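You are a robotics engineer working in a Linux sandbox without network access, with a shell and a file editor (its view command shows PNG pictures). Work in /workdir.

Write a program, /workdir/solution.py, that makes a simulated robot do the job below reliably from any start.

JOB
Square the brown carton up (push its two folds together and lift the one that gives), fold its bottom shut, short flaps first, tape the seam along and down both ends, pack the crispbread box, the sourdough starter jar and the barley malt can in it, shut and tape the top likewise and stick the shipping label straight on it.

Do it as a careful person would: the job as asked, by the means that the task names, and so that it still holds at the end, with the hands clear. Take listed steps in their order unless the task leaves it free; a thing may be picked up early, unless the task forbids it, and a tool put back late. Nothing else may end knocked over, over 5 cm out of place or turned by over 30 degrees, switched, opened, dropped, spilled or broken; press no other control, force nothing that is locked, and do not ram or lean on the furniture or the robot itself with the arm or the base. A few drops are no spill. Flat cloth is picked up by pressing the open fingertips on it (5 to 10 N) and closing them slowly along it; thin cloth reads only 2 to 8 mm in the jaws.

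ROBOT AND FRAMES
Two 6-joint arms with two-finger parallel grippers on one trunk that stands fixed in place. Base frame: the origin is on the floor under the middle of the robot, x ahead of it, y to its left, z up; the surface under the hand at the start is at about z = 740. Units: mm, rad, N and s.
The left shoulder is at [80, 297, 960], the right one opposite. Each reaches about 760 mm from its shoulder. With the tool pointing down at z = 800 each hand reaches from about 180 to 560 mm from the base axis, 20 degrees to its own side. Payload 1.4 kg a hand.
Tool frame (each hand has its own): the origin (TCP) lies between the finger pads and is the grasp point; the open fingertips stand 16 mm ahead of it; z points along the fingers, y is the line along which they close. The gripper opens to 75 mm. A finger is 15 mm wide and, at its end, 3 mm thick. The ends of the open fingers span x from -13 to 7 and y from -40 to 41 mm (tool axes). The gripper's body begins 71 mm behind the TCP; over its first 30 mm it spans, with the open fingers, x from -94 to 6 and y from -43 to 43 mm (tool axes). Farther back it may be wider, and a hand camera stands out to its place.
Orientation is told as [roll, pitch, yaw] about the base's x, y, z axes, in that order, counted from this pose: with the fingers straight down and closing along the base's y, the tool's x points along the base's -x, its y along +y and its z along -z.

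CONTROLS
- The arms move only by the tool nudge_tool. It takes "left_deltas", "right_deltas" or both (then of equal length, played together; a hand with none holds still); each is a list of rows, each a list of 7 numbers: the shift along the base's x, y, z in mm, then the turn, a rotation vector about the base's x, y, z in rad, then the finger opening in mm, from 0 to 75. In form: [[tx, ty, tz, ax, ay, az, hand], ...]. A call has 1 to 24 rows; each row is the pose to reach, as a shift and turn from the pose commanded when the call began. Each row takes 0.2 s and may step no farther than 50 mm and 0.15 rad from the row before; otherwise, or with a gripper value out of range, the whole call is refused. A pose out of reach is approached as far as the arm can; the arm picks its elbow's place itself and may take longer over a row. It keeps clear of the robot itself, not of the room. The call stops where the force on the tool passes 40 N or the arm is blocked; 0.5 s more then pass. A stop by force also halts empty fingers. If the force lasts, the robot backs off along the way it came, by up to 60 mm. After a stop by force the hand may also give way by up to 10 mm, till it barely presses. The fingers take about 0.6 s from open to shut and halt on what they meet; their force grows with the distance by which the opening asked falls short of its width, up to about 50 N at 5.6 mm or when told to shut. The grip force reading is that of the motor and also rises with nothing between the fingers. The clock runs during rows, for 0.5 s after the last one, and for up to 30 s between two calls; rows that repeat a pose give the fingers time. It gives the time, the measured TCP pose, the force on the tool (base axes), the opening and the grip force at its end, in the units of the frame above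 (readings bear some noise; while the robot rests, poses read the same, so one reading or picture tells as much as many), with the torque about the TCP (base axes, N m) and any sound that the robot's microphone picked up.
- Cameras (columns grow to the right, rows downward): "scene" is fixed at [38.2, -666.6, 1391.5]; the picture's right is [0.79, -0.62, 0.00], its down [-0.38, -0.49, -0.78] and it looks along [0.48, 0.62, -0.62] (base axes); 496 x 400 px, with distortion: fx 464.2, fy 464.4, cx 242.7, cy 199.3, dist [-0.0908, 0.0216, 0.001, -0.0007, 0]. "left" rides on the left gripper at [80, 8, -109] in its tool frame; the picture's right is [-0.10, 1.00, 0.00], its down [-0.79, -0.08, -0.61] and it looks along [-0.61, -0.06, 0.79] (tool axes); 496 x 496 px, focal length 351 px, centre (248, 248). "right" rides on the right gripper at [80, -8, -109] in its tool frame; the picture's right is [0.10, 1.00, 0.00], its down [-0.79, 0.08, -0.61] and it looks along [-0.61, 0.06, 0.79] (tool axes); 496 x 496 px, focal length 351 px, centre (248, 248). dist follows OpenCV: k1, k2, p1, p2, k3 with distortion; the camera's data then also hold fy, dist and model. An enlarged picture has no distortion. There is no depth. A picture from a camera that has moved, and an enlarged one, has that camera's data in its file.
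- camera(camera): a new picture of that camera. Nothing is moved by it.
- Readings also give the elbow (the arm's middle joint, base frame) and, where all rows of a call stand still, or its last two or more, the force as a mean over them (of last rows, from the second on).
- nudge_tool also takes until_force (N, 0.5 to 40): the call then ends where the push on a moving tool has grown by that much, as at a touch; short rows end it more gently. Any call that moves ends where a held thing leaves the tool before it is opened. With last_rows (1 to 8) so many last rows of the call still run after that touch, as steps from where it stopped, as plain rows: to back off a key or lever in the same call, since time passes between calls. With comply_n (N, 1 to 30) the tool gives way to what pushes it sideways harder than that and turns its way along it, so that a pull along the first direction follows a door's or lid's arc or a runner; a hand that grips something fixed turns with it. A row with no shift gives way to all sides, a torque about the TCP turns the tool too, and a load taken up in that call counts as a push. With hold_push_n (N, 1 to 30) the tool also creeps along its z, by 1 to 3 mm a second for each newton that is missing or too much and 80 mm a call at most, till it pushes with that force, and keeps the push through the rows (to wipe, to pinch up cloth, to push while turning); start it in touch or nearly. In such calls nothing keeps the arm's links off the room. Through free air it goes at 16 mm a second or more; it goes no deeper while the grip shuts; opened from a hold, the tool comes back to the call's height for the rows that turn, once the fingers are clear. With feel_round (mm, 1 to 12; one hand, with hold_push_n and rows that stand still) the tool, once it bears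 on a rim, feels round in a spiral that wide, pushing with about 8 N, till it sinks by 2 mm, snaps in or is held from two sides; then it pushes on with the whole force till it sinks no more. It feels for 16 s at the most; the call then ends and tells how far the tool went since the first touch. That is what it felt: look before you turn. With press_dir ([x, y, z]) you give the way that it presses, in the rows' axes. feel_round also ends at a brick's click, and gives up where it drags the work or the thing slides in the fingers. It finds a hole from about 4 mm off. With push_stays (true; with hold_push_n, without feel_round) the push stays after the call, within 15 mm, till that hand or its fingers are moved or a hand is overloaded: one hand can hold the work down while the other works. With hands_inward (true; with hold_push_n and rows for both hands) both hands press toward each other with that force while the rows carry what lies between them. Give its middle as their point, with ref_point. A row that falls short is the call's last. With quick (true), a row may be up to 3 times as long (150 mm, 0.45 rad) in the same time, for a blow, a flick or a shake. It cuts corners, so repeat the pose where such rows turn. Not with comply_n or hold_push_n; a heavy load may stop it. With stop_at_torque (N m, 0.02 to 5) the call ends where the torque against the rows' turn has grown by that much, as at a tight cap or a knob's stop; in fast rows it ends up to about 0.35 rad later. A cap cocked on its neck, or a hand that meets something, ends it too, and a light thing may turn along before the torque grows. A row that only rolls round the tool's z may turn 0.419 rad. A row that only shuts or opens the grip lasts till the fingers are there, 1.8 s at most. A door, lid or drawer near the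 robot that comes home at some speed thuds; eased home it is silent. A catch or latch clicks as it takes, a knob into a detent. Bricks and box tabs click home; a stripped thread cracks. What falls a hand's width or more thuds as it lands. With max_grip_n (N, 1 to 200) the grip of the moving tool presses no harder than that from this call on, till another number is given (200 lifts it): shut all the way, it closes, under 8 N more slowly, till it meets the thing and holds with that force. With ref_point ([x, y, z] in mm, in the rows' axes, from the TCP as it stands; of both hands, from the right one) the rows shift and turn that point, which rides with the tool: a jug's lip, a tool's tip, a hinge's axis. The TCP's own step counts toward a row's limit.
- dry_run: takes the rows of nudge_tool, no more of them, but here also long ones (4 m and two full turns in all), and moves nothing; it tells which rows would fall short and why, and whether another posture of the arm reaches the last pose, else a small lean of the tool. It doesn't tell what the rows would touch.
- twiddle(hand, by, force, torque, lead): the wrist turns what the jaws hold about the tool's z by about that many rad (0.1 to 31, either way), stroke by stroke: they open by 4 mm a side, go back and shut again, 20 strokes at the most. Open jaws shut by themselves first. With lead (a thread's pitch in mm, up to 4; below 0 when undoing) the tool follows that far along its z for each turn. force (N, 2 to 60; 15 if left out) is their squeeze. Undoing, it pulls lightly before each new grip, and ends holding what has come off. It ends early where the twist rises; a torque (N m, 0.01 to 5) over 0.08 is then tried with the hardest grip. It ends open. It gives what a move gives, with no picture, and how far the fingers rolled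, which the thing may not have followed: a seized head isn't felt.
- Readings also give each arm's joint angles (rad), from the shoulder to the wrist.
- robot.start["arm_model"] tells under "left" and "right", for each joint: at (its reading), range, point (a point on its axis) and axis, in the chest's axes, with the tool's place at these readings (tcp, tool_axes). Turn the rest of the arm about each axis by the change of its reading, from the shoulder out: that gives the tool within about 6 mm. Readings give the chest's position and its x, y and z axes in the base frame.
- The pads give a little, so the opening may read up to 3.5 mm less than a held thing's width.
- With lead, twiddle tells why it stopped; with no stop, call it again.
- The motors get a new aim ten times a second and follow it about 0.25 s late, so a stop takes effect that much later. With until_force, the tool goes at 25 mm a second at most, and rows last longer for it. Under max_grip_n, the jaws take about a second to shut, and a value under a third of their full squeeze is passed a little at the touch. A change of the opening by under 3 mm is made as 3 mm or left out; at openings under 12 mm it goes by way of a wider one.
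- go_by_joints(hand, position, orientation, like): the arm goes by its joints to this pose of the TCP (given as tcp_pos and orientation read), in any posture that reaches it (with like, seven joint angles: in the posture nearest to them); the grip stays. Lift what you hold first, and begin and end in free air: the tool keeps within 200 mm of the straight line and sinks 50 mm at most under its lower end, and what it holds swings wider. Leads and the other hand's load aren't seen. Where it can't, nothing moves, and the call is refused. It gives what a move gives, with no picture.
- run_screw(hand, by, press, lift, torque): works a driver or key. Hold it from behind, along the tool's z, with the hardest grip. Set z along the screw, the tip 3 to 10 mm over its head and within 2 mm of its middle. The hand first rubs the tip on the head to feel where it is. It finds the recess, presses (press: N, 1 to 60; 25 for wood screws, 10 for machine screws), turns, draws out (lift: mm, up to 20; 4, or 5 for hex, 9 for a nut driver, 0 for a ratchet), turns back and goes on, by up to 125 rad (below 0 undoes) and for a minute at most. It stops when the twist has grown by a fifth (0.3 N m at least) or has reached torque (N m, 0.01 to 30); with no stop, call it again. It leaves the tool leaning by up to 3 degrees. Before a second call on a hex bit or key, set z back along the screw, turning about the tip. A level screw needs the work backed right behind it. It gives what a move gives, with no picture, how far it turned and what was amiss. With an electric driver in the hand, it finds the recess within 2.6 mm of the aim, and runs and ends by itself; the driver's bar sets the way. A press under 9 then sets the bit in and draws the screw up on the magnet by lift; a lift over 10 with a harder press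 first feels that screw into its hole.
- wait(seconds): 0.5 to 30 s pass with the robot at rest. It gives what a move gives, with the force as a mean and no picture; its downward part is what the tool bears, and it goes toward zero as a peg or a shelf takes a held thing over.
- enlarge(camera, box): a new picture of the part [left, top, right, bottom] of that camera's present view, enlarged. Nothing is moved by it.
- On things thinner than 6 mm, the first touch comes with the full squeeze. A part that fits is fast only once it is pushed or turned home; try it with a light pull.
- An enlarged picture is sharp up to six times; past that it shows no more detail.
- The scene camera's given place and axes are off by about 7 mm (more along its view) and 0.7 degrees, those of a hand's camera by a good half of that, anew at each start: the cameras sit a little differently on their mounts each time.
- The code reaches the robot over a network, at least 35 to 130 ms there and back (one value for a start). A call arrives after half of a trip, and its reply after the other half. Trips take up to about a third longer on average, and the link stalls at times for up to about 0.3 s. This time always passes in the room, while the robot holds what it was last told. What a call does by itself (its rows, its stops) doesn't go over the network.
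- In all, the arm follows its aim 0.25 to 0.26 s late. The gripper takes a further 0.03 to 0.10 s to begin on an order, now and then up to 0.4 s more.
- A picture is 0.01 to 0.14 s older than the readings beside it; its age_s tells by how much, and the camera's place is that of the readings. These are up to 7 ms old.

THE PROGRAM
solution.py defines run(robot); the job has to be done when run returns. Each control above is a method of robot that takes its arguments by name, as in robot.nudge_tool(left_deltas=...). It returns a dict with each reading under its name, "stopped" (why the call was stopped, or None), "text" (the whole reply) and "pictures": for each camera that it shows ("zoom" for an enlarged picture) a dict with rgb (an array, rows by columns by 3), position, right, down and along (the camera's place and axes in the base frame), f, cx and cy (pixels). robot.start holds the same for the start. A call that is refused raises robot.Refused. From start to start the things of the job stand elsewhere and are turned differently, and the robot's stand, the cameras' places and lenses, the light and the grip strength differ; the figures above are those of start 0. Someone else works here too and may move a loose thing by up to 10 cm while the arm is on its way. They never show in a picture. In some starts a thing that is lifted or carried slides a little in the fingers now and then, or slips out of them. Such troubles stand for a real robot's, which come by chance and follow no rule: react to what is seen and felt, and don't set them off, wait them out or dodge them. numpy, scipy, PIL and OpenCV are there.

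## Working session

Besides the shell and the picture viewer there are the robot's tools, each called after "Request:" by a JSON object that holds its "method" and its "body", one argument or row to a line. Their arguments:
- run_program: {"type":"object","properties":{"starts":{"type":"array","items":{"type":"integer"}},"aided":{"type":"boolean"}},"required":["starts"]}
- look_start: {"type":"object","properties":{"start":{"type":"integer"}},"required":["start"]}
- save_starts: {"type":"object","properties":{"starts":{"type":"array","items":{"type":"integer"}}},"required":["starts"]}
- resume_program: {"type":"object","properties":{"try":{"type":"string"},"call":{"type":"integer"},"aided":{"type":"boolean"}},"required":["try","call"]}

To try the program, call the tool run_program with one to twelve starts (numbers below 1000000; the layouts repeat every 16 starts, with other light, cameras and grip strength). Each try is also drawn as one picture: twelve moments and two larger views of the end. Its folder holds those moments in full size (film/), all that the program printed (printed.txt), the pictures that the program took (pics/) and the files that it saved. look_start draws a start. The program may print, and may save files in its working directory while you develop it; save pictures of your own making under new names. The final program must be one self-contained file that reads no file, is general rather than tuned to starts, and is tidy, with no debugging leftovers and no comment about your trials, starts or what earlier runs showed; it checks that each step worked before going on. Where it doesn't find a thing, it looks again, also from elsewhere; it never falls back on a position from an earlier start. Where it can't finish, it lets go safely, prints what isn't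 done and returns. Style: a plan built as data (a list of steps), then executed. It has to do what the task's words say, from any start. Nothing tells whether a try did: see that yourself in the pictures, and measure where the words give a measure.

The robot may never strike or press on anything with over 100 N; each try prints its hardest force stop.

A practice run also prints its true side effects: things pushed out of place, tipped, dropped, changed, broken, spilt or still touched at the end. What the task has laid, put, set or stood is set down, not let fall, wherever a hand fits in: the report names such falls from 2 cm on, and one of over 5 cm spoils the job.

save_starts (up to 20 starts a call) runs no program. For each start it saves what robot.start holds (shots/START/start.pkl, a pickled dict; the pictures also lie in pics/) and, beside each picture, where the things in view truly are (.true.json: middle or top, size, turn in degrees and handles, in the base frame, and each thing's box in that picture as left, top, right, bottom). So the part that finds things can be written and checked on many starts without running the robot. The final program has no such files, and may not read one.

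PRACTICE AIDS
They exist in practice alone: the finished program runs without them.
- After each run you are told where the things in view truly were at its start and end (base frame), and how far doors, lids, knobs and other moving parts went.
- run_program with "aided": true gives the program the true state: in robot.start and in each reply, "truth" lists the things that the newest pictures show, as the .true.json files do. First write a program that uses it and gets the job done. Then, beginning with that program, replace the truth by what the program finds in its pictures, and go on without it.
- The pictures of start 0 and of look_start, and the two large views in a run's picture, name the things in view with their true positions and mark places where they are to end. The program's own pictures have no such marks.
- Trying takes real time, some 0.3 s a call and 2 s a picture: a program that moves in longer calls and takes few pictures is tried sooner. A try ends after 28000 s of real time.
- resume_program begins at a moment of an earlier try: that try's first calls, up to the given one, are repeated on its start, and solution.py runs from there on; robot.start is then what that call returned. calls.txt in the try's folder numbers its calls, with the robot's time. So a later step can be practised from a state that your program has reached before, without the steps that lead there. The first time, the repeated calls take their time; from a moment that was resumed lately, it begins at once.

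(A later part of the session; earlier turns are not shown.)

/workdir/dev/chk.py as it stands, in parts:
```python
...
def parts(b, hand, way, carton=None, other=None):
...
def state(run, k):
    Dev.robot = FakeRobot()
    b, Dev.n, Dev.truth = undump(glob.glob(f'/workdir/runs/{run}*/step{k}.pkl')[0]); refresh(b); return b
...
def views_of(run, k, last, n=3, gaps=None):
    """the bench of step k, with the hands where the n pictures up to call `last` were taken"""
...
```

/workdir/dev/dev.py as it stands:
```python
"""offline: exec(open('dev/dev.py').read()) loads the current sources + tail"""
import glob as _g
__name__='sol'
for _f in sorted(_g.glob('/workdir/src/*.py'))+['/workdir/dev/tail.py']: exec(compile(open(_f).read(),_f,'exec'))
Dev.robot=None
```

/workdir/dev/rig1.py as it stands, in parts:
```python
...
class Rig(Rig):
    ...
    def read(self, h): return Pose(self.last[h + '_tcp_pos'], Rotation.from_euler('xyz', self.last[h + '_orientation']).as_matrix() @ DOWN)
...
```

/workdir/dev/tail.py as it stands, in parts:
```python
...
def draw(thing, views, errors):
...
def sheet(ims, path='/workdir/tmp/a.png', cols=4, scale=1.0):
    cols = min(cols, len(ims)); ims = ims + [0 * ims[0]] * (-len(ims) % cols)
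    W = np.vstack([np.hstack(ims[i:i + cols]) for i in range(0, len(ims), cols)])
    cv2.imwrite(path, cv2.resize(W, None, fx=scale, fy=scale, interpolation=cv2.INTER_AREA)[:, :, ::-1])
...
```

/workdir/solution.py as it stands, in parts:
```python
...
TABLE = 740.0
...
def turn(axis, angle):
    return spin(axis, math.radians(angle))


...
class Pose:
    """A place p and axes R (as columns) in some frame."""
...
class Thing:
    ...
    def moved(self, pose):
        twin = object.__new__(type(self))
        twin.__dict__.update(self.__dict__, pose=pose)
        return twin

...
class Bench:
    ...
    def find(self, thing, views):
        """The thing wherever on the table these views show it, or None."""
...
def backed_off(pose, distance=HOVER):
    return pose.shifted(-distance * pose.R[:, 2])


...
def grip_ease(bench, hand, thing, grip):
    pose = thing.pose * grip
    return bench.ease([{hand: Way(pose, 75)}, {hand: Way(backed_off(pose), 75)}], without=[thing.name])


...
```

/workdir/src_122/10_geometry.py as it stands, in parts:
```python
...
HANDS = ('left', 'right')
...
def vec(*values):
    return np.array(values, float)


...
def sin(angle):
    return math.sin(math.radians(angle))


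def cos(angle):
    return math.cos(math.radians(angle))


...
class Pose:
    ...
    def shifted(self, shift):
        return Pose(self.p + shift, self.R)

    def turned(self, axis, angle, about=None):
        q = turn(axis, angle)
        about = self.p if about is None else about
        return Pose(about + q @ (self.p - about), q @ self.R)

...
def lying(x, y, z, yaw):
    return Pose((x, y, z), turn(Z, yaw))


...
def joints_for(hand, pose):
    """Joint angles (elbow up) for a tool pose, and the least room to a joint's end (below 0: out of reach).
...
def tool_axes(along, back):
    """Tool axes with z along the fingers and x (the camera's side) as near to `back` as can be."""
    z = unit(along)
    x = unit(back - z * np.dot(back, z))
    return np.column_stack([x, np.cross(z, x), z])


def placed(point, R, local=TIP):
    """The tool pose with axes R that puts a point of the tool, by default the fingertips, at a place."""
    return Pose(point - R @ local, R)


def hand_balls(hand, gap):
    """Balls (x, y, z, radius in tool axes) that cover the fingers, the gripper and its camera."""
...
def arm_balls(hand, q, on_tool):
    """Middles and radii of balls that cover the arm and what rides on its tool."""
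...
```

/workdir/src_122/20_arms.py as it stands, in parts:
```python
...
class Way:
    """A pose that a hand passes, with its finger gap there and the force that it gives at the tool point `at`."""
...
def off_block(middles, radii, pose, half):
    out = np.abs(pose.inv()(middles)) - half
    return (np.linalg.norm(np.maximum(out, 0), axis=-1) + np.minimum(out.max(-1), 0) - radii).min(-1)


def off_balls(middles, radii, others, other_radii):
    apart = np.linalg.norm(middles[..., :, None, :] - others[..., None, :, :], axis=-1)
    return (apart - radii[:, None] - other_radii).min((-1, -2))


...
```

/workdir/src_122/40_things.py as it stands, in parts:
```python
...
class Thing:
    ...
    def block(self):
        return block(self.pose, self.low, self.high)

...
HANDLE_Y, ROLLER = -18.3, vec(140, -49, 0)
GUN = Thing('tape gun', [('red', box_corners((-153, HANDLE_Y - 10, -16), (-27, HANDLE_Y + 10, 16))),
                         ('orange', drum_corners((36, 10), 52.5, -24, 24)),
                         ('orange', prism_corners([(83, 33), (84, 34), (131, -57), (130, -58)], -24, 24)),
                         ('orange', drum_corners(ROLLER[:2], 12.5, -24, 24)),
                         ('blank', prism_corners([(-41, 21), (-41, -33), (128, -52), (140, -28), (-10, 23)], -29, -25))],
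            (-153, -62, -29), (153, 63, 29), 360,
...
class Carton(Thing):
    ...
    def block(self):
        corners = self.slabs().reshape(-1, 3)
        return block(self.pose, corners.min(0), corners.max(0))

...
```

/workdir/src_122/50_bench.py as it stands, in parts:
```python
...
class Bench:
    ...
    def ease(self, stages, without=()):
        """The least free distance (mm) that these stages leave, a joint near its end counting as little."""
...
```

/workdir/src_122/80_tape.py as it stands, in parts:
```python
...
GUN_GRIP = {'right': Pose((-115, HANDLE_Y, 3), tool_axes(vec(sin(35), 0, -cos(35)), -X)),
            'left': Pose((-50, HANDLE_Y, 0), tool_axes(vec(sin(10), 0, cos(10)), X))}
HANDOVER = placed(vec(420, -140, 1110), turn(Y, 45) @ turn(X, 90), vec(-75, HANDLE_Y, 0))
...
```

```bash
cd /workdir; cat > tmp/g1.py <<'EOF'
exec(open('/workdir/dev/chk.py').read())
for run in sorted(glob.glob('/workdir/runs/1[012][0-9]_start*/step17.pkl'))[15:]:
    name = run.split('/')[-2]
    out = []
    for k in (7, 17):
        b = state(name, k); g = b.things.get(GUN.name)
        if g is None: continue
        pose = g.pose * GUN_GRIP['right']
        e = grip_ease(b, 'right', g, GUN_GRIP['right'])
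        e60 = b.ease([{'right': Way(pose, 60)}, {'right': Way(backed_off(pose), 60)}], without=[GUN.name])
        p = parts(b, 'right', Way(pose, 60)); p2 = parts(b, 'right', Way(backed_off(pose), 60))
        out.append('ease %.0f %.0f room %.2f %.2f body %.0f %.0f' % (e, e60, p[0], p2[0], p[3], p2[3]))
    print(name, int(name.split('start')[1]) % 16, g.pose.p.round(), round(g.pose.yaw), 'edge', b.edge, ' | '.join(out))
EOF
python3 tmp/g1.py 2>&1 | tail -50; cat runs/106_start108/printed.txt; wc -l runs/106_start108/calls.txt; grep -n go_by runs/106_start108/calls.txt
```

```text
107_start101 5 [ 601. -272.  769.] -11 edge 255.0 ease 12 12 room 1.01 0.92 body 179 153 | ease 29 29 room 0.96 0.87 body 168 143
107_start104 8 [ 655. -210.  769.] -7 edge 250.0 ease 20 20 room 1.29 1.19 body 178 177 | ease 29 29 room 1.28 1.18 body 178 177
107_start105 9 [ 642. -335.  769.] 10 edge 305.0 ease 22 22 room 1.23 1.13 body 178 177 | ease 29 29 room 1.23 1.14 body 178 177
107_start106 10 [ 715. -326.  769.] 4 edge 355.0 ease 2 2 room 0.86 1.06 body 175 174 | ease 29 29 room 0.87 1.07 body 175 175
107_start108 12 [ 582. -348.  769.] 2 edge 255.0 ease 11 11 room 0.94 0.85 body 160 134 | ease 29 29 room 0.90 0.82 body 151 125
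107_start110 14 [ 678. -353.  769.] 3 edge 305.0 ease 29 29 room 1.20 1.28 body 177 176 | ease 29 29 room 1.21 1.28 body 177 176
107_start111 15 [ 691. -304.  769.] -6 edge 350.0 ease 15 22 room 1.19 1.28 body 177 177 | ease 29 29 room 1.17 1.30 body 177 176
107_start97 1 [ 602. -315.  769.] -8 edge 255.0 ease 26 29 room 1.01 0.92 body 180 156 | ease 29 29 room 0.94 0.85 body 168 143
107_start98 2 [ 609. -417.  769.] 7 edge 255.0 ease 16 16 room 1.23 1.15 body 178 174 | ease 29 29 room 1.18 1.10 body 178 164
112_start112 0 [ 576. -297.  769.] 9 edge 255.0 ease 16 23 room 0.82 0.75 body 142 117 | ease 29 29 room 0.86 0.79 body 151 125
112_start114 2 [ 609. -416.  769.] 8 edge 255.0 ease 16 16 room 1.24 1.16 body 177 176 | ease 29 29 room 1.18 1.10 body 178 165
112_start115 3 [ 637. -419.  769.] 11 edge 305.0 ease 29 29 room 1.14 1.19 body 175 174 | ease 29 29 room 1.21 1.19 body 176 174
112_start116 4 [ 585. -332.  769.] 9 edge 255.0 ease 29 29 room 0.98 0.90 body 167 141 | ease 29 29 room 0.94 0.87 body 161 135
112_start117 5 [ 608. -268.  769.] -10 edge 255.0 ease 9 9 room 1.02 0.93 body 179 155 | ease 29 29 room 0.99 0.91 body 175 150
112_start118 6 [ 597. -483.  769.] 16 edge 355.0 ease 22 22 room 1.00 1.07 body 172 169 | ease 29 29 room 1.08 1.06 body 172 169
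112_start119 7 [ 675. -361.  769.] -8 edge 305.0 ease 27 29 room 1.20 1.28 body 177 177 | ease 29 29 room 1.29 1.23 body 178 177
112_start124 12 [ 587. -353.  769.] 2 edge 255.0 ease 9 9 room 0.93 0.84 body 158 132 | ease 29 29 room 0.92 0.83 body 155 129
112_start125 13 [ 583. -301.  769.] -8 edge 205.0 ease 25 25 room 0.92 0.83 body 162 137 | ease 29 29 room 0.85 0.77 body 149 124
121_start119 7 [ 675. -362.  769.] -8 edge 305.0 ease 27 29 room 1.20 1.28 body 177 177 | ease 29 29 room 1.29 1.22 body 178 177
121_start120 8 [ 658. -205.  769.] -6 edge 255.0 ease 16 16 room 1.30 1.20 body 178 177 | ease 29 29 room 1.29 1.19 body 178 177
121_start121 9 [ 630. -331.  769.] 11 edge 305.0 ease 21 21 room 1.24 1.14 body 178 177 | ease 29 29 room 1.17 1.08 body 178 177
121_start122 10 [ 705. -321.  769.] 4 edge 355.0 ease 3 3 room 0.86 1.07 body 175 175 | ease 29 29 room 0.98 1.18 body 176 175
121_start123 11 [ 745. -266.  769.] 0 edge 305.0 ease 29 29 room 0.64 0.85 body 173 173 | ease 29 29 room 0.63 0.84 body 173 173
121_start126 14 [ 680. -354.  769.] 3 edge 305.0 ease 29 29 room 1.17 1.30 body 177 176 | ease 29 29 room 1.18 1.30 body 177 176
121_start127 15 [ 691. -307.  769.] -7 edge 350.0 ease 16 23 room 1.19 1.29 body 177 176 | ease 29 29 room 1.18 1.29 body 177 176
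121_start129 1 [ 607. -316.  769.] -8 edge 255.0 ease 27 29 room 1.01 0.92 body 180 158 | ease 29 29 room 0.97 0.88 body 173 148
121_start130 2 [ 608. -414.  769.] 9 edge 255.0 ease 19 19 room 1.24 1.17 body 177 176 | ease 29 29 room 1.19 1.11 body 178 167
121_start135 7 [ 687. -366.  769.] -8 edge 305.0 ease 26 29 room 1.17 1.29 body 177 176 | ease 29 29 room 1.18 1.29 body 177 177
Could not put the tape gun back after the bottom: stopped in row 18 (right hand): the held thing left the tool.
Could not put the tape gun back after the bottom: the tape gun is not to be seen.
Could not put the tape gun back after the bottom: the tape gun is not to be seen.
Could not put the tape gun back after the bottom: the tape gun is not to be seen.
Traceback (most recent call last):
  File "solution.py", line 2495, in run
    action(bench)
    ~~~~~~^^^^^^^
  File "solution.py", line 2097, in put_gun_back
    if not bench.held and astray(leeway):
                          ~~~~~~^^^^^^^^
  File "solution.py", line 2089, in astray
    shift, angle = bench.things[GUN.name].pose.gap_to(home)
                   ~~~~~~~~~~~~^^^^^^^^^^
KeyError: 'tape gun'
362 runs/106_start108/calls.txt
284:284 489.2 s go_by_joints
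285:285 490.0 s go_by_joints
```

View /workdir/runs/123_start157/film.png

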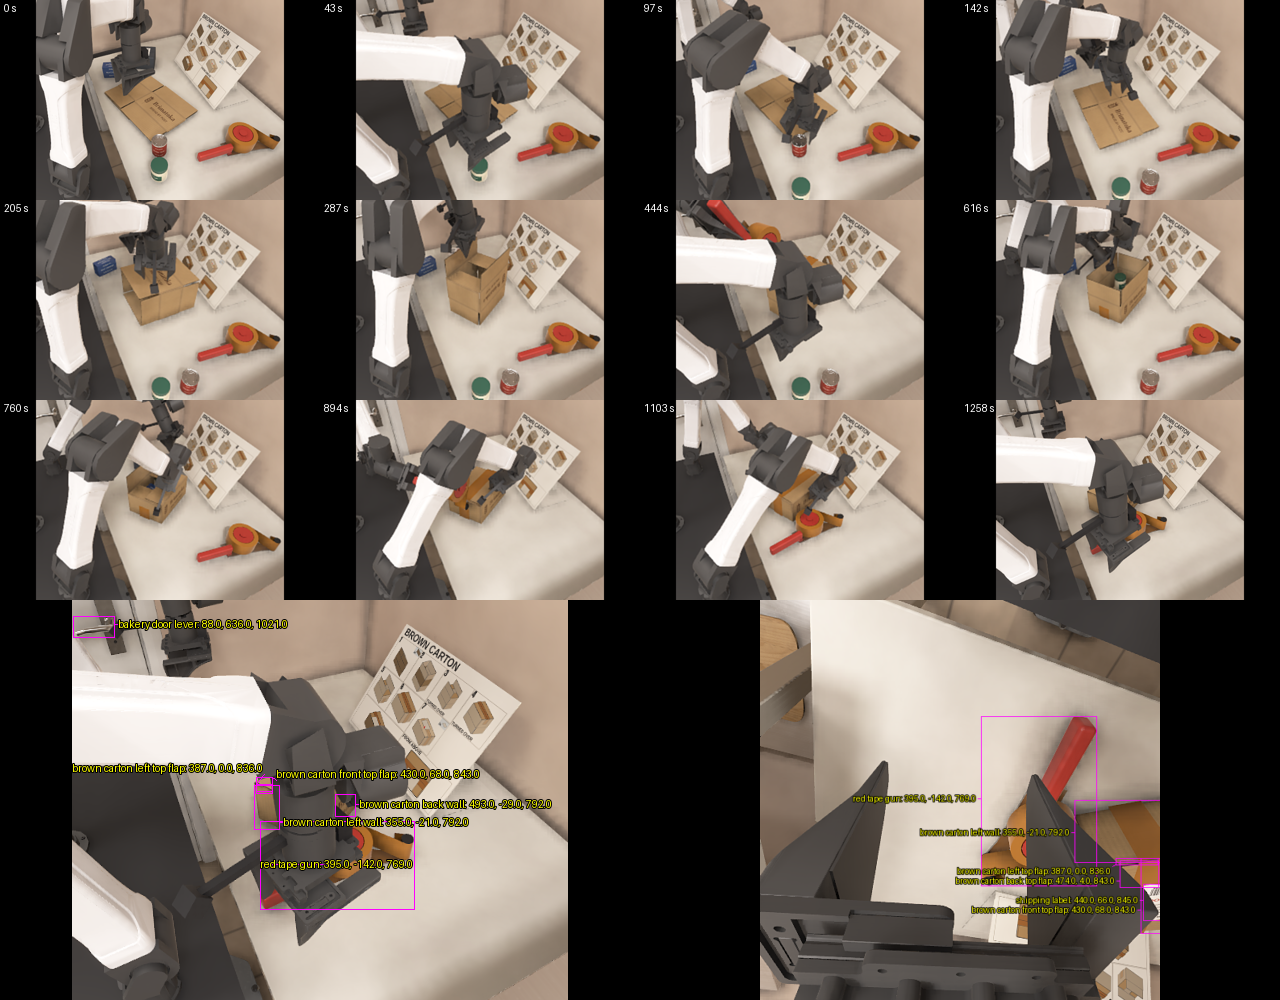

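View /workdir/runs/106_start108/film.png

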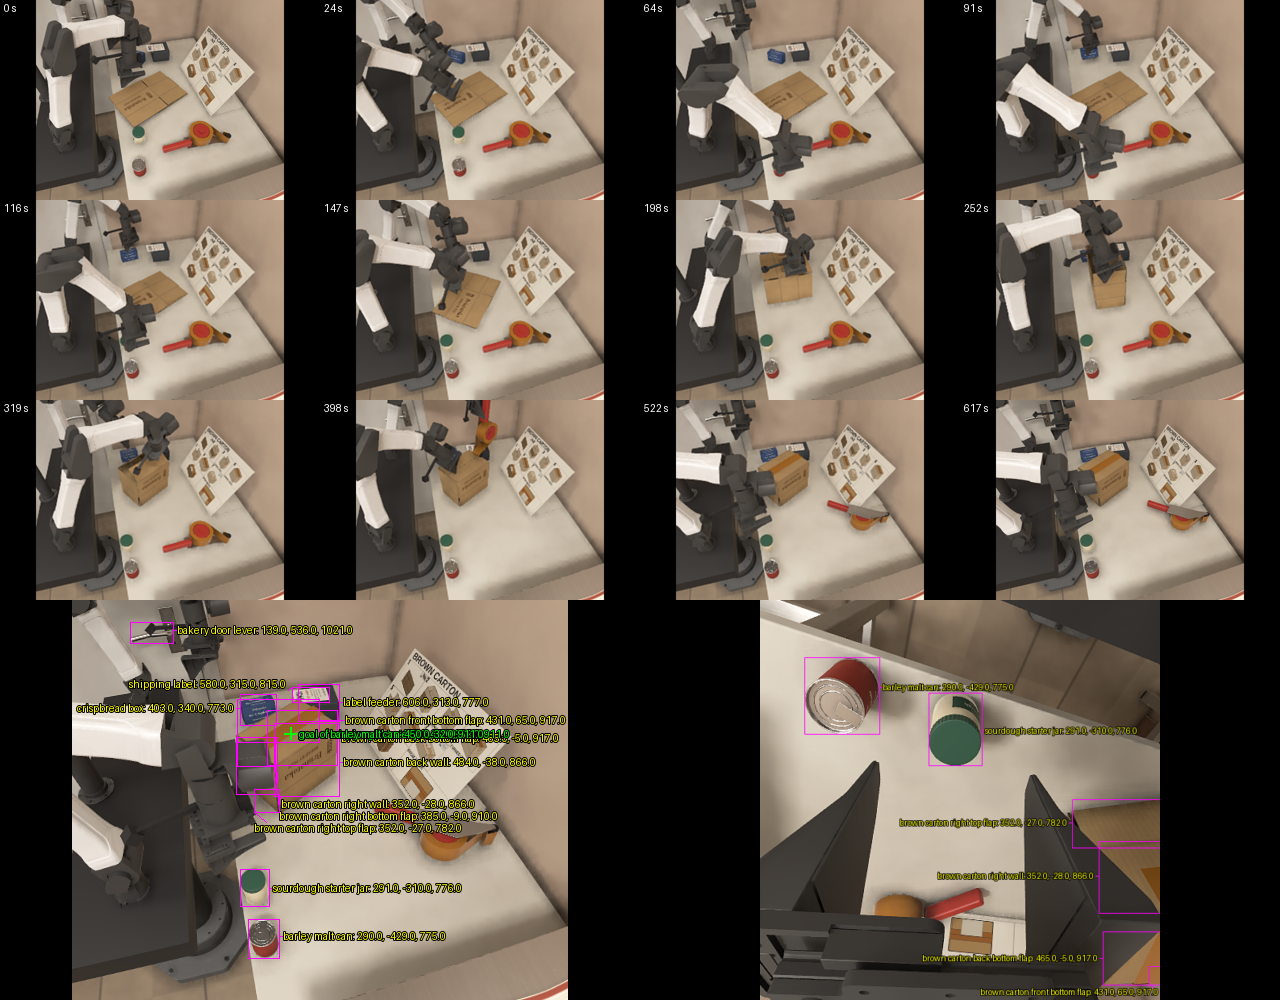

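```bash
cd /workdir; sed -n 120,321p src/30_vision.py; sed -n 80,140p dev/chk.py; ls runs/106_start108/pics | tail -50 | grep png | tr '\n' ' '; sed -n 270,312p runs/106_start108/calls.txt | tr '\n' ';'
```

```text
                    cv2.fillConvexPoly(mask, cv2.convexHull(uv.astype(np.int32)), 1.0)
            else:
                q = self.joints[hand] + errors[ERROR_SLOT[hand]][:6]
                middles, radii = arm_balls(hand, q, hand_balls(hand, self.gaps[hand]))
                for uv, far, radius in zip(*self.pixels(eye, footing(hand, errors)(middles)), radii):
                    if radius < far < depth + 100:
                        cv2.circle(mask, tuple(int(k) for k in uv), int(self.focal * (radius + 3) / far), 1.0, -1)
        return mask


class Outline:
    """Spots along the outline of convex parts in a view: each lies on the edge between two corners.

    A 'blank' part only hides the outline of others; a 'pale' one is drawn on top of them.
    """

    def __init__(self, view, eye, parts, spacing):
        corners = np.vstack([corners for _, corners in parts])
        uv, depth = view.pixels(eye, corners)
        cover = np.zeros(view.rgb.shape[:2], np.float32)
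        spots, first = [np.zeros((0, 6))], 0
        for number, (kind, own) in enumerate(parts):
            index, first = np.arange(first, first + len(own)), first + len(own)
            if (depth[index].max() if kind == 'blank' else depth[index].min()) < 20:
                continue
            ring = index[cv2.convexHull(uv[index].astype(np.float32), returnPoints=False)[:, 0]]
            cv2.fillConvexPoly(cover, np.round(16 * (uv[ring] - 0.5)).astype(np.int32), 1.0, shift=4)
            if kind == 'blank':
                continue
            sides = uv[np.roll(ring, -1)] - uv[ring]
            lengths = np.linalg.norm(sides, axis=1) + 1e-9
            along = np.arange(spacing / 2, lengths.sum(), spacing)
            side = np.searchsorted(np.cumsum(lengths), along)
            share = 1 - (np.cumsum(lengths)[side] - along) / lengths[side]
            outward = sides[side, ::-1] * (1, -1) / lengths[side, None]
            spots.append(np.column_stack([ring[side], np.roll(ring, -1)[side], share, outward, 0 * side + number]))
        spots = np.vstack(spots)
        start, end, share = spots[:, 0].astype(int), spots[:, 1].astype(int), spots[:, 2]
        self.uv = uv[start] + share[:, None] * (uv[end] - uv[start])
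        kinds = np.array([kind for kind, _ in parts])[spots[:, 5].astype(int)]
        covered = np.maximum(*(sample(cover, self.uv + k * spots[:, 3:5]) for k in (2.0, 4.0)))
        keep = (covered < 0.3) | (kinds == 'pale')
        share = share * depth[start] / (share * depth[start] + (1 - share) * depth[end])
        self.start, self.end, self.share, self.uv = start[keep], end[keep], share[keep, None], self.uv[keep]
        self.outward, self.kinds, self.depth = spots[keep, 3:5], kinds[keep], float(np.mean(depth))

    def points(self, corners):
        return corners[self.start] + self.share * (corners[self.end] - corners[self.start])

    def measure(self, view, hidden, reach):
        """Where the colour ends along each spot's normal: the pixel, whether it was found, whether it could be."""
        width = max(6, int(reach))
        offsets = np.arange(-2 * math.ceil(reach) - width, 2 * math.ceil(reach) + width + 1) / 2
        places = self.uv[:, None] + offsets[:, None] * self.outward[:, None]
        profile = np.zeros(places.shape[:2])
        for kind in set(self.kinds):
            profile[self.kinds == kind] = sample(view.colour(kind), places[self.kinds == kind])
        sums = [np.cumsum(values, 1) for values in (profile, sample(hidden, places, 1.0))]
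        inner, outer = sums[0][:, width:-width] - sums[0][:, :-2 * width], sums[0][:, 2 * width:] - sums[0][:, width:-width]
        blind = sums[1][:, 2 * width:] - sums[1][:, :-2 * width] > 0.5
        middles = offsets[width:-width] + 0.25
        step = (inner - outer) / width
        best = np.argmax(np.where(blind, -1, step) - 0.15 * np.abs(middles) / reach, 1)
        rows, at = np.arange(len(best)), np.clip(best, 1, len(middles) - 2)
        before, here, after = (step[rows, at + k] for k in (-1, 0, 1))
        found = (here > 0.4) & ~blind[rows, at] & (at == best)
        fine = np.clip(0.25 * (after - before) / np.maximum(2 * here - before - after, 1e-3), -0.5, 0.5)
        return self.uv + (middles[at] + fine)[:, None] * self.outward, found, ~blind[:, len(middles) // 2] | found


class Eyes:
    """Finds things by their outlines, and learns the arms' and cameras' errors while it does."""

    def __init__(self, arms, things):
        self.arms, self.things = arms, things
        self.scene = {k: v for k, v in arms.robot.start['pictures']['scene'].items() if k != 'rgb'}
        self.frame = arms.robot.start['pictures']['scene']['rgb'].shape[1::-1]
        self.whites = {}

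    def hand_view(self, hand):
        return View(self.arms, hand, self.arms.call('camera', camera=hand)['pictures'][hand], self.whites)

    def scene_view(self, point, width):
        """The scene camera's view of a patch that wide round a point."""
        seen = [np.dot(point - vec(*self.scene['position']), self.scene[k]) for k in ('right', 'down', 'along')]
        size = np.minimum(self.scene['f'] * width / seen[2], self.frame)
        middle = vec(self.scene['cx'], self.scene['cy']) + self.scene['f'] * vec(*seen[:2]) / seen[2]
        corner = np.clip(middle - size / 2, 0, self.frame - size)
        reply = self.arms.call('enlarge', camera='scene', box=[int(k) for k in (*corner, *(corner + size))])
        return View(self.arms, 'scene', reply['pictures']['zoom'], self.whites)

    def screens(self, thing):
        """The parts of other things that are high enough to hide some of this one."""
        lowest = min(corners[:, 2].min() for _, corners in thing.parts())
        return [corners for other in self.things.values() if other.name != thing.name
                for _, corners in other.parts() if corners[:, 2].max() > lowest + 15]

    def patches(self, thing, views, taken):
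        """The thing moved to the places where most of its colour shows, outside the taken blocks."""
        (kind, corners), framing = thing.parts()[0], 'pale' in dict(thing.parts())
        height = corners[:, 2].max() if framing else corners[:, 2].mean()
        grid = np.array([[(x, y, height) for y in range(-620, 621, 10)] for x in range(220, 860, 10)])
        shade = np.nan_to_num(self.shade(views, grid, kind))
        for other in taken:
            shade *= off_block(grid[..., None, :], 0, *other) > 10
        shade = cv2.filter2D(shade, -1, RING) if framing else cv2.GaussianBlur(shade, (0, 0), min(6.0, thing.girth / 120))
        for _ in range(4):
            place = grid[np.unravel_index(np.argmax(shade), shade.shape)]
            shade[np.linalg.norm(grid - place, axis=-1) < 90] = -1
            yield thing.moved(Pose(level(place, thing.pose.p[2]), thing.pose.R))

    def search(self, thing, views, span, turns, step):
        """The thing shifted over the table and turned to where its outline fits best."""
        ticks = np.arange(-span, span + 1, step)
        shifts = np.array([(x, y, 0.0) for x in ticks for y in ticks])
        scores = np.zeros((len(turns), len(shifts)))
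        for view in views:
            eye, soft = view.eye(self.arms.errors), {}
            depth = float(view.pixels(eye, thing.pose.p)[1])
            if depth < 60:
                continue
            width = max(2.0, 0.8 * step * view.focal / depth)
            shown = 1 - view.hidden(self.arms.errors, depth, self.screens(thing))
            for row, angle in zip(scores, turns):
                parts = thing.moved(thing.pose.turned(Z, angle)).parts()
                outline = Outline(view, eye, parts, max(width, thing.girth / 70 * view.focal / depth))
                uv = view.pixels(eye, shifts[:, None] + outline.points(np.vstack([c for _, c in parts])))[0]
                for kind in set(outline.kinds):
                    if kind not in soft:
                        soft[kind] = cv2.GaussianBlur((view.colour(kind) - 0.5) * shown, (0, 0), width / 2)
                    own = outline.kinds == kind
                    inner, outer = (sample(soft[kind], uv[:, own] + k * width * outline.outward[own]) for k in (-1, 1))
                    row += np.minimum(inner, -outer).clip(-0.15, None).sum(1) / len(own)
        angle, shift = np.unravel_index(np.argmax(scores), scores.shape)
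        return thing.moved(thing.pose.turned(Z, turns[angle]).shifted(shifts[shift]))

    def fit(self, thing, views, reaches=(12, 8, 5, 3, 2), learn=True):
        """The thing as it fits the views best, or None where too little of its outline is borne out."""
        own, known = len(thing.spread), len(self.arms.errors)
        x = np.zeros(own + known + 6 * len(views))
        prior = np.diag(np.concatenate([thing.spread, np.ones(known)] + [view.shake for view in views]) ** -2.0)
        prior[own:own + known, own:own + known] = np.linalg.inv(self.arms.doubt)
        hidden = {}

        def corners_at(values):
            return np.vstack([corners for _, corners in thing.varied(values).parts()])

        for reach in reaches:
            errors, corners = self.arms.errors + x[own:own + known], corners_at(x[:own])
            parts = thing.varied(x[:own]).parts()
            by_own = np.stack([(corners_at(x[:own] + 0.01 * e) - corners) / 0.01 for e in np.eye(own)], -1)
            sights, could = [], 0
            for number, view in enumerate(views):
                slot = slice(own + known + 6 * number, own + known + 6 * number + 6)
                eye = view.eye(errors)
                eye = Pose(eye.p + x[slot][:3], from_rotvec(x[slot][3:]) @ eye.R)
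                outline = Outline(view, eye, parts, 5.0)
                if not len(outline.uv) or outline.depth < 60:
                    continue
                if number not in hidden:
                    hidden[number] = view.hidden(errors, outline.depth, self.screens(thing))
                scale = view.focal / outline.depth
                pixels, found, visible = outline.measure(view, hidden[number], max(2.0, reach * scale))
                points = outline.points(corners)
                uv, depth = view.pixels(eye, points)
                slant = np.sum((uv - view.centre) * outline.outward, 1) / view.focal
                pull = np.column_stack([outline.outward, -slant]) @ eye.R.T * (view.focal / depth[:, None])
                by_eye = np.hstack([-pull, np.cross(pull, points - eye.p)])
                rows = np.zeros((len(uv), len(x)))
                moves = by_own[outline.start] + outline.share[..., None] * (by_own[outline.end] - by_own[outline.start])
                rows[:, :own] = np.einsum('nk,nkp->np', pull, moves)
                rows[:, own:own + known], rows[:, slot] = by_eye @ view.eye_by_errors(errors), by_eye
                noise = max(0.7, 0.6 * scale, reach * scale / 4)
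                sights.append(np.column_stack([rows, np.sum((pixels - uv) * outline.outward, 1)])[found] / noise)
                could += visible.sum()
            sights = np.vstack(sights + [np.zeros((0, len(x) + 1))])
            rows, misses, change = sights[:, :-1], sights[:, -1], np.zeros(len(x))
            for softness in (9, 4, 2, 1.5, 1.5):
                weights = 0.15 / (1 + (misses - rows @ change) ** 2 / softness)
                knowledge = prior + rows.T @ (weights[:, None] * rows)
                change = np.linalg.solve(knowledge, rows.T @ (weights * misses) - prior @ x)
            x += change
        borne_out = np.sum(np.abs(misses - rows @ change) < 2.5)
        doubt = np.linalg.inv(knowledge)
        fitted = thing.varied(x[:own])
        fitted.match, fitted.support, fitted.doubt = borne_out / max(could, 1), borne_out, np.sqrt(np.diag(doubt)[:own])
        if borne_out < min(20, thing.girth / 18) or fitted.match < thing.least_match:
            return None
        if learn:
            self.arms.errors = self.arms.errors + x[own:own + known]
            self.arms.doubt = doubt[own:own + known, own:own + known] + np.diag((0.01 * ERROR_SIZE) ** 2)
        return fitted

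    def shade(self, views, points, kind):
        """How much each point looks like that kind of surface, as a mean over the views that show it."""
        total, count = np.zeros(points.shape[:-1]), np.zeros(points.shape[:-1])
        for view in views:
            eye = view.eye(self.arms.errors)
            uv, depth = view.pixels(eye, points)
            shown = (depth > 60) & (sample(view.hidden(self.arms.errors, depth.mean()), uv, 1.0) < 0.5)
            total, count = total + shown * sample(view.colour(kind), uv), count + shown
        return np.where(count > 0, total / np.maximum(count, 1), math.nan)
    fs = [p for p in sorted(glob.glob(d + '/pics/*.png'), key=lambda p: int(os.path.basename(p).split('_')[0])) if not os.path.basename(p).startswith('000')]
    got = [f for c, f in zip(calls[::-1], fs[::-1]) if c <= last][:n][::-1]; js = []
    for f in got:
        j = json.load(open(f[:-4] + '.json')); j['rgb'] = np.array(Image.open(f).convert('RGB')); cam = f[:-4].split('_')[-1]; js.append((cam, j))
        if cam in HANDS:
            s = SIDE[cam]; l, _, r = np.linalg.svd(np.column_stack([j[k] for k in ('right', 'down', 'along')])); C = Pose(j['position'], l @ r)
            a0 = Arms(FakeRobot()); mount = View(a0, cam, FakeRobot.start['pictures'][cam], {}).told
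            T = C * mount.inv(); b.arms.reply = dict(b.arms.reply)
            b.arms.reply[cam + '_tcp_pos'] = T.p; b.arms.reply[cam + '_orientation'] = Rotation.from_matrix(T.R @ DOWN).as_euler('xyz')
            if gaps: b.arms.reply[cam + '_finger_gap'] = gaps[cam]
    Dev.arms = b.arms; Dev.sheets = False
    return b, [View(b.arms, 'scene' if c == 'zoom' else c, j, b.eyes.whites) for c, j in js]
def survey_views(run):
    d = glob.glob(f'/workdir/runs/{run}*')[0]
    calls = [(int(l.split()[0]), l.split()[-1]) for l in open(d + '/calls.txt') if l[0].isdigit()]
    views, i = [], 0
    while len(views) < 15:
        if calls[i][1] == 'camera':
            n = 3 if len(views) == 2 else 2
            b, v = views_of(run, 1, calls[i + n - 1][0], n, dict(left=75, right=75)); views += v; i += n
        else: i += 1
    return state(run, 1), views
366_zoom.png 372_left.png 373_right.png 374_zoom.png 376_left.png 377_right.png 378_zoom.png 380_left.png 381_right.png 382_zoom.png 385_left.png 386_right.png 387_zoom.png 393_left.png 394_right.png 395_zoom.png 397_left.png 398_right.png 399_zoom.png 401_left.png 402_right.png 403_zoom.png 406_left.png 407_right.png 408_zoom.png 270 462.8 s nudge_tool;271 464.5 s nudge_tool;272 465.3 s nudge_tool;273 466.1 s nudge_tool;274 466.9 s nudge_tool;275 468.3 s nudge_tool;276 470.0 s nudge_tool;277 475.6 s nudge_tool;278 477.9 s nudge_tool;279 482.8 s nudge_tool;280 483.8 s nudge_tool;281 485.2 s nudge_tool;282 486.2 s nudge_tool;283 488.3 s nudge_tool;284 489.2 s go_by_joints;285 490.0 s go_by_joints;286 495.6 s nudge_tool;287 497.5 s nudge_tool;288 497.6 s camera;289 497.7 s camera;290 497.8 s enlarge;291 502.8 s nudge_tool;292 502.9 s camera;293 503.0 s camera;294 503.1 s enlarge;295 509.3 s nudge_tool;296 509.4 s camera;297 509.5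 s camera;298 509.6 s enlarge;299 517.7 s nudge_tool;300 517.9 s camera;301 518.0 s camera;302 518.1 s enlarge;303 522.3 s nudge_tool;304 523.7 s nudge_tool;305 524.7 s nudge_tool;306 526.1 s nudge_tool;307 529.9 s nudge_tool;308 530.2 s camera;309 530.4 s camera;310 530.5 s enlarge;311 535.5 s nudge_tool;312 535.6 s camera;
```

```bash
cd /workdir; dev/build >/dev/null; cp solution_122.py solution.py; cat dev/dev.py | head -20; cat > tmp/g2.py <<'EOF'
exec(open('/workdir/dev/chk.py').read())
import shutil, time
for k in (9,10): shutil.copy(f'/workdir/runs/107_start108/step{k}.pkl', f'/workdir/runs/106_start108/step{k}.pkl')
OVER = GUN.moved(Pose((0, 0, TABLE + 24), turn(X, 180)))
ims = []
for last in (294, 298, 302):
    b, views = views_of('106_start108', 10, last, 3, dict(left=75, right=75))
    b.things.pop(GUN.name)
    for g in (GUN, OVER):
        t = time.time(); r = b.find(g, views)
        print(last, r and (r.pose.p.round(), round(r.pose.yaw), round(r.match, 2), r.support), round(time.time() - t, 1))
    if r: ims += draw(r, views, b.arms.errors)
sheet(ims, cols=3, scale=0.8)
EOF
rm -f tmp/a.png; python3 tmp/g2.py
```

```text
"""offline: exec(open('dev/dev.py').read()) loads the current sources + tail"""
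import glob as _g
__name__='sol'
for _f in sorted(_g.glob('/workdir/src/*.py'))+['/workdir/dev/tail.py']: exec(compile(open(_f).read(),_f,'exec'))
Dev.robot=None
[317] find tape gun None
294 None 3.3
294 (array([ 747., -262.,  764.]), -39, np.float64(0.63), np.int64(77)) 3.4
[317] find tape gun None
298 None 3.7
298 (array([ 745., -260.,  764.]), -40, np.float64(0.7), np.int64(77)) 0.9
[317] find tape gun None
302 None 3.5
302 (array([ 745., -261.,  764.]), -39, np.float64(0.73), np.int64(38)) 0.8
```

View /workdir/tmp/a.png

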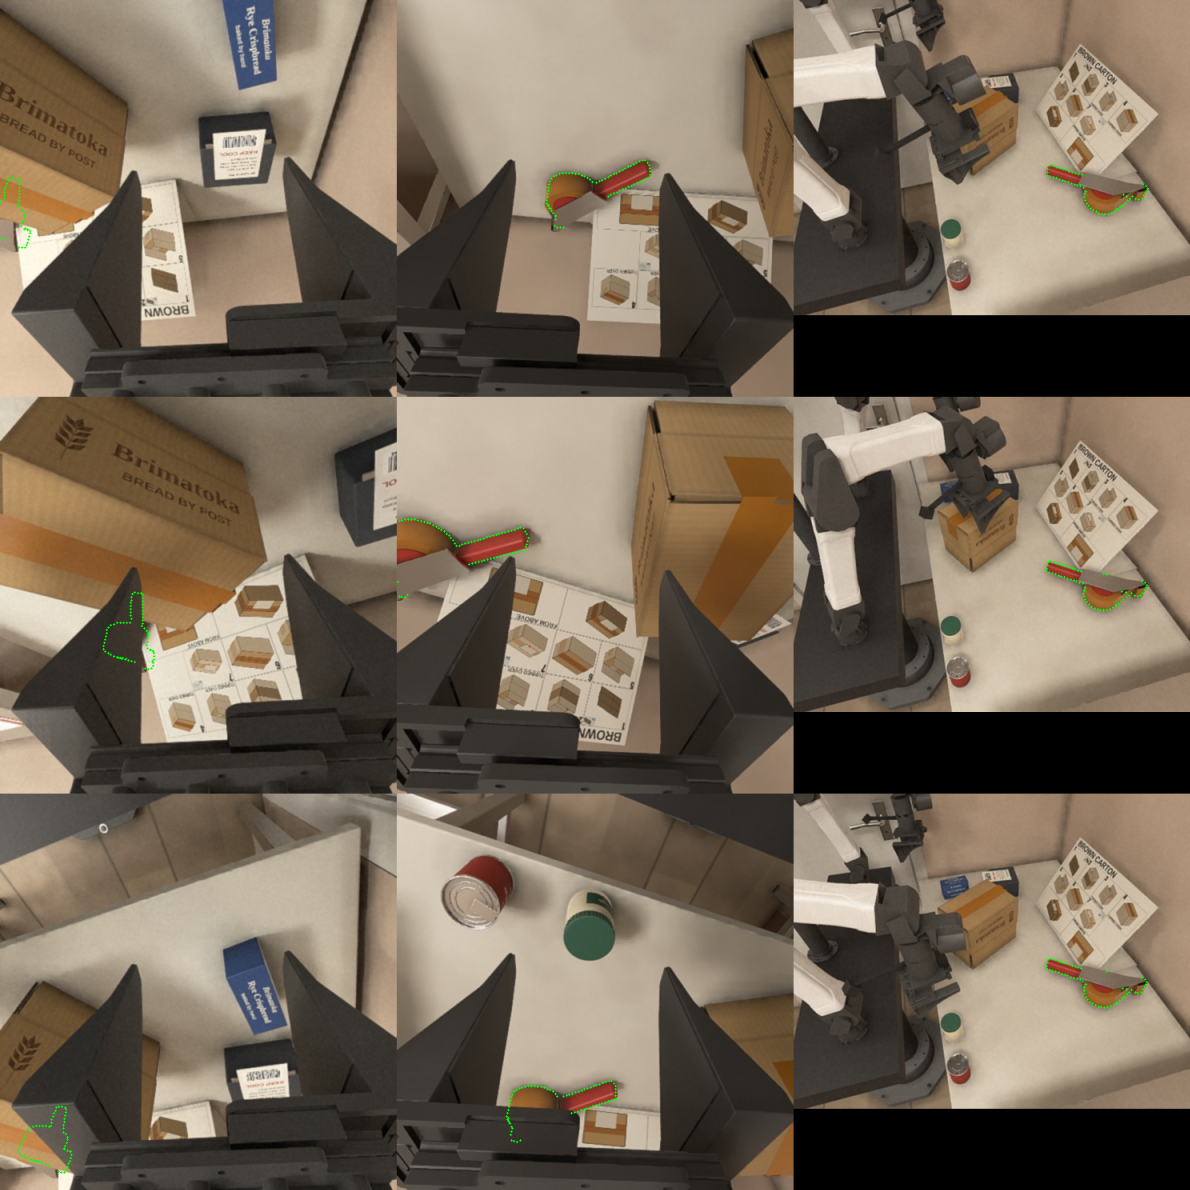

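```bash
cd /workdir; rm -f runs/106_start108/step*.pkl find*.pkl; cat > tmp/g3.py <<'EOF'
exec(open('/workdir/dev/chk.py').read())
b = state('107_start108', 10); gun = b.things[GUN.name]; home = b.homes[GUN.name]
def hg(at, lean, face, cam): return Pose((at, HANDLE_Y, 0), tool_axes(vec(sin(lean), 0, -face * cos(lean)), cam * X))
def sep(gr, gl, gapr=20, gapl=20):
    a, c = hand_balls('right', gapr), hand_balls('left', gapl)
    return float(off_balls(gr(a[:, :3]), a[:, 3], gl(c[:, :3]), c[:, 3]))
print('usual', sep(GUN_GRIP['right'], GUN_GRIP['left']), [round(joints_for(h, HANDOVER * GUN_GRIP[h])[1], 2) for h in HANDS])
def gunsep(hand, g):
    a = hand_balls(hand, 60); keep = np.ones(len(a), bool); keep[[0, 1, 6, 7]] = False
    return float(off_block(g(a[keep, :3]), a[keep, 3], *block(Pose(), (-41, -62, -29), (153, 63, 24))))
def tablesep(g):
    a = hand_balls('right', 60); return float((24 - g(a[:, :3])[:, 2] - a[:, 3]).min())
rows = []
for xr, lr, cr, xl, ll, cl in itertools.product((-135, -60), (-45, -35, -25, -10, 10, 25, 35, 42), (1, -1), (-135, -60), (-60, -45, -35, -25, -10, 0, 10, 25, 35, 45, 60), (1, -1)):
    if xr == xl: continue
    gr, gl = hg(xr, lr, -1, cr), hg(xl, ll, -1, cl)
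    s = sep(gr, gl, 60, 60)
    if s > 20 and gunsep('right', gr) > 3 and gunsep('left', gl) > 3 and tablesep(gr) > 3:
        rows.append((xr, lr, cr, xl, ll, cl, round(s), round(gunsep('right', gr)), round(gunsep('left', gl)), round(tablesep(gr)), round(joints_for('left', HANDOVER * gl)[1], 2), round(sep(GUN_GRIP['right'], gl))))
for r in rows: print(r)
OVER = GUN.moved(Pose((745, -261, TABLE + 24), turn(Z, -39) @ turn(X, 180)))
for name, g, face in (('108', OVER, -1),):
    out = sorted(((round(grip_ease(b, 'right', g, hg(x, l, face, c))), x, l, c) for x in (-135, -115, -90, -60) for l in range(-45, 50, 10) for c in (1, -1)), reverse=True)
    print(name, out[:8])
b = state('112_start125', 20); g = GUN.moved(lying(395, -142, 769, 25)); face = 1
print('157', grip_ease(b, 'right', g, GUN_GRIP['right']), sorted(((round(grip_ease(b, 'right', g, hg(x, l, face, c))), x, l, c) for x in (-135, -115, -90, -60) for l in range(-45, 50, 10) for c in (1, -1)), reverse=True)[:8])
EOF
python3 tmp/g3.py
```

```text
usual 16.214642080251757 [np.float64(0.81), np.float64(0.51)]
(-135, 42, 1, -60, -25, 1, 31, 105, 4, 8, np.float64(-0.05), 26)
(-60, -25, 1, -135, 45, 1, 37, 4, 105, 9, 0.43, 2)
(-60, -25, 1, -135, 60, 1, 48, 4, 107, 9, 0.0, -7)
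(-60, -25, 1, -135, 60, -1, 35, 4, 95, 9, np.float64(-0.14), -1)
(-60, -10, 1, -135, 45, 1, 23, 11, 105, 8, 0.43, 2)
(-60, -10, 1, -135, 60, 1, 46, 11, 107, 8, 0.0, -7)
108 [(-11, -135, 25, 1), (-14, -135, 15, 1), (-16, -135, 45, 1), (-17, -115, 25, 1), (-18, -115, 35, 1), (-18, -115, 35, -1), (-21, -115, 15, 1), (-23, -90, 25, 1)]
157 -25.987935198191167 [(24, -60, 35, -1), (24, -60, 25, -1), (23, -60, 15, -1), (23, -90, 15, -1), (22, -90, 5, -1), (22, -90, -5, -1), (22, -115, 5, -1), (22, -115, -5, -1)]
```

```bash
cd /workdir; cat > tmp/g4.py <<'EOF'
exec(open('/workdir/dev/chk.py').read())
b = state('107_start108', 7); gun = b.things[GUN.name]; home = b.homes[GUN.name]
def hg(at, lean, face, cam): return Pose((at, HANDLE_Y, 0), tool_axes(vec(sin(lean), 0, -face * cos(lean)), cam * X))
def sep(gr, gl, gapr=20, gapl=20):
    a, c = hand_balls('right', gapr), hand_balls('left', gapl)
    return float(off_balls(gr(a[:, :3]), a[:, 3], gl(c[:, :3]), c[:, 3]))
def gunsep(hand, g):
    a = hand_balls(hand, 60); keep = np.ones(len(a), bool); keep[[0, 1, 6, 7]] = False
    return float(off_block(g(a[keep, :3]), a[keep, 3], *block(Pose(), (-41, -62, -29), (153, 63, 24))))
for xr, lr, xl, ll in itertools.product((-130,), (35, 40, 45), (-58,), (-15, -20, -25, -30)):
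    gr, gl = hg(xr, lr, -1, 1), hg(xl, ll, -1, 1)
    a = hand_balls('right', 60)
    print(xr, lr, xl, ll, 'sep', round(sep(gr, gl, 60, 60)), 'gun', round(gunsep('left', gl)), 'table', round((24 - gr(a[:, :3])[:, 2] - a[:, 3]).min()), 'room', round(joints_for('left', HANDOVER * gl)[1], 2), joints_for('left', HANDOVER * gl)[0].round(2).tolist(), round(sep(GUN_GRIP['right'], gl)))
gr, gl = hg(-130, 42, -1, 1), hg(-58, -25, -1, 1)
rows = []
for x, y, z, yaw, pitch, roll in itertools.product((380, 430, 480), (-80, -30, 20), (1020, 1070, 1120), (30, 45, 60, 75, 90, 105), (-30, -15, 0, 15, 30), (-75, -60, -45, -30, -15, 0, 15, 30, 45, 60)):
    P = placed(vec(x, y, z), turn(Z, yaw) @ turn(Y, pitch) @ turn(X, 180 + roll), vec(-90, HANDLE_Y, 0))
    (qr, r1), (ql, r2) = joints_for('right', P * gr), joints_for('left', P * gl)
    if min(r1, r2) < 0.2: continue
    r = min(r1, r2, joints_for('right', backed_off(P * gr, 70))[1], joints_for('left', backed_off(P * gl, 70))[1])
    s = off_balls(*arm_balls('right', qr, hand_balls('right', 60)), *arm_balls('left', ql, hand_balls('left', 60)))
    rows.append((round(float(r), 2), round(float(s)), x, y, z, yaw, pitch, roll))
for r in sorted(rows, reverse=True)[:25]: print(r)
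print('second')
rows = []
for dy, dx, t, zz in itertools.product((-40, 0, 40), (-40, 0, 40), (0, 10, 20, 30, -10, -20, -30), (-30, 0)):
    c = HANDOVER(vec(-75, HANDLE_Y, 0)); P = HANDOVER.turned(HANDOVER.R[:, 1], t, c).shifted((dx, dy, zz))
    rows.append((round(min(joints_for(h, backed_off(P * g, d))[1] for h, g in (('left', gl), ('right', GUN_GRIP['right'])) for d in (0, 70)), 2), dx, dy, zz, t))
print(sorted(rows, reverse=True)[:10])
EOF
python3 tmp/g4.py
```

```text
-130 35 -58 -15 sep 10 gun 7 table 7 room 0.42 [0.62, 0.58, 1.69, -1.12, 0.47, -0.43] 26
-130 35 -58 -20 sep 11 gun 5 table 7 room 0.18 [0.61, 0.68, 1.63, -1.36, 0.43, -0.25] 27
-130 35 -58 -25 sep 15 gun 2 table 7 room -0.06 [0.6, 0.79, 1.53, -1.59, 0.41, -0.04] 28
-130 35 -58 -30 sep 21 gun 0 table 7 room -0.26 [0.6, 0.92, 1.38, -1.8, 0.41, 0.17] 28
-130 40 -58 -15 sep 16 gun 7 table 8 room 0.42 [0.62, 0.58, 1.69, -1.12, 0.47, -0.43] 26
-130 40 -58 -20 sep 19 gun 5 table 8 room 0.18 [0.61, 0.68, 1.63, -1.36, 0.43, -0.25] 27
-130 40 -58 -25 sep 24 gun 2 table 8 room -0.06 [0.6, 0.79, 1.53, -1.59, 0.41, -0.04] 28
-130 40 -58 -30 sep 32 gun 0 table 8 room -0.26 [0.6, 0.92, 1.38, -1.8, 0.41, 0.17] 28
-130 45 -58 -15 sep 23 gun 7 table 8 room 0.42 [0.62, 0.58, 1.69, -1.12, 0.47, -0.43] 26
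-130 45 -58 -20 sep 28 gun 5 table 8 room 0.18 [0.61, 0.68, 1.63, -1.36, 0.43, -0.25] 27
-130 45 -58 -25 sep 34 gun 2 table 8 room -0.06 [0.6, 0.79, 1.53, -1.59, 0.41, -0.04] 28
-130 45 -58 -30 sep 42 gun 0 table 8 room -0.26 [0.6, 0.92, 1.38, -1.8, 0.41, 0.17] 28
(0.85, 28, 480, -80, 1120, 90, 30, -75)
(0.79, 28, 480, -30, 1070, 105, 15, -60)
(0.79, 28, 480, -30, 1020, 105, 15, -60)
(0.79, 28, 480, -80, 1020, 105, 30, -60)
(0.78, 28, 430, -80, 1020, 105, 30, -60)
(0.77, 28, 480, 20, 1120, 105, 15, -75)
(0.77, 28, 430, -80, 1120, 90, 30, -75)
(0.76, 28, 480, -80, 1020, 90, 30, -60)
(0.76, 28, 430, -30, 1070, 105, 15, -60)
(0.76, 28, 430, -30, 1020, 105, 15, -60)
(0.75, 28, 480, -80, 1120, 75, 30, -75)
(0.74, 28, 480, -30, 1120, 105, 30, -75)
(0.74, 28, 480, -30, 1120, 105, 15, -75)
(0.74, 28, 480, -30, 1070, 105, 15, -75)
(0.74, 28, 480, -30, 1020, 105, 15, -75)
(0.74, 28, 480, -80, 1070, 105, 15, -60)
(0.74, 28, 480, -80, 1020, 105, 15, -60)
(0.74, 28, 430, -80, 1070, 105, 15, -60)
(0.74, 28, 430, -80, 1020, 105, 15, -60)
(0.73, 28, 480, -30, 1120, 90, 30, -75)
(0.73, 28, 480, -80, 1120, 90, 15, -75)
(0.73, 28, 480, -80, 1070, 90, 15, -75)
(0.73, 28, 480, -80, 1020, 90, 15, -75)
(0.72, 28, 480, -80, 1070, 90, 30, -60)
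(0.72, 28, 430, -80, 1120, 90, 15, -75)
second
[(np.float64(0.15), 40, 40, 0, 20), (np.float64(0.15), 40, 40, -30, 20), (np.float64(0.15), 0, 40, 0, 20), (np.float64(0.15), 0, 40, -30, 20), (np.float64(0.15), -40, 40, 0, 20), (np.float64(0.15), -40, 40, -30, 20), (np.float64(0.14), 40, 0, 0, 10), (np.float64(0.13), 0, 0, 0, 10), (np.float64(0.08), -40, 0, 0, 10), (np.float64(0.05), 40, 0, -30, 10)]
```

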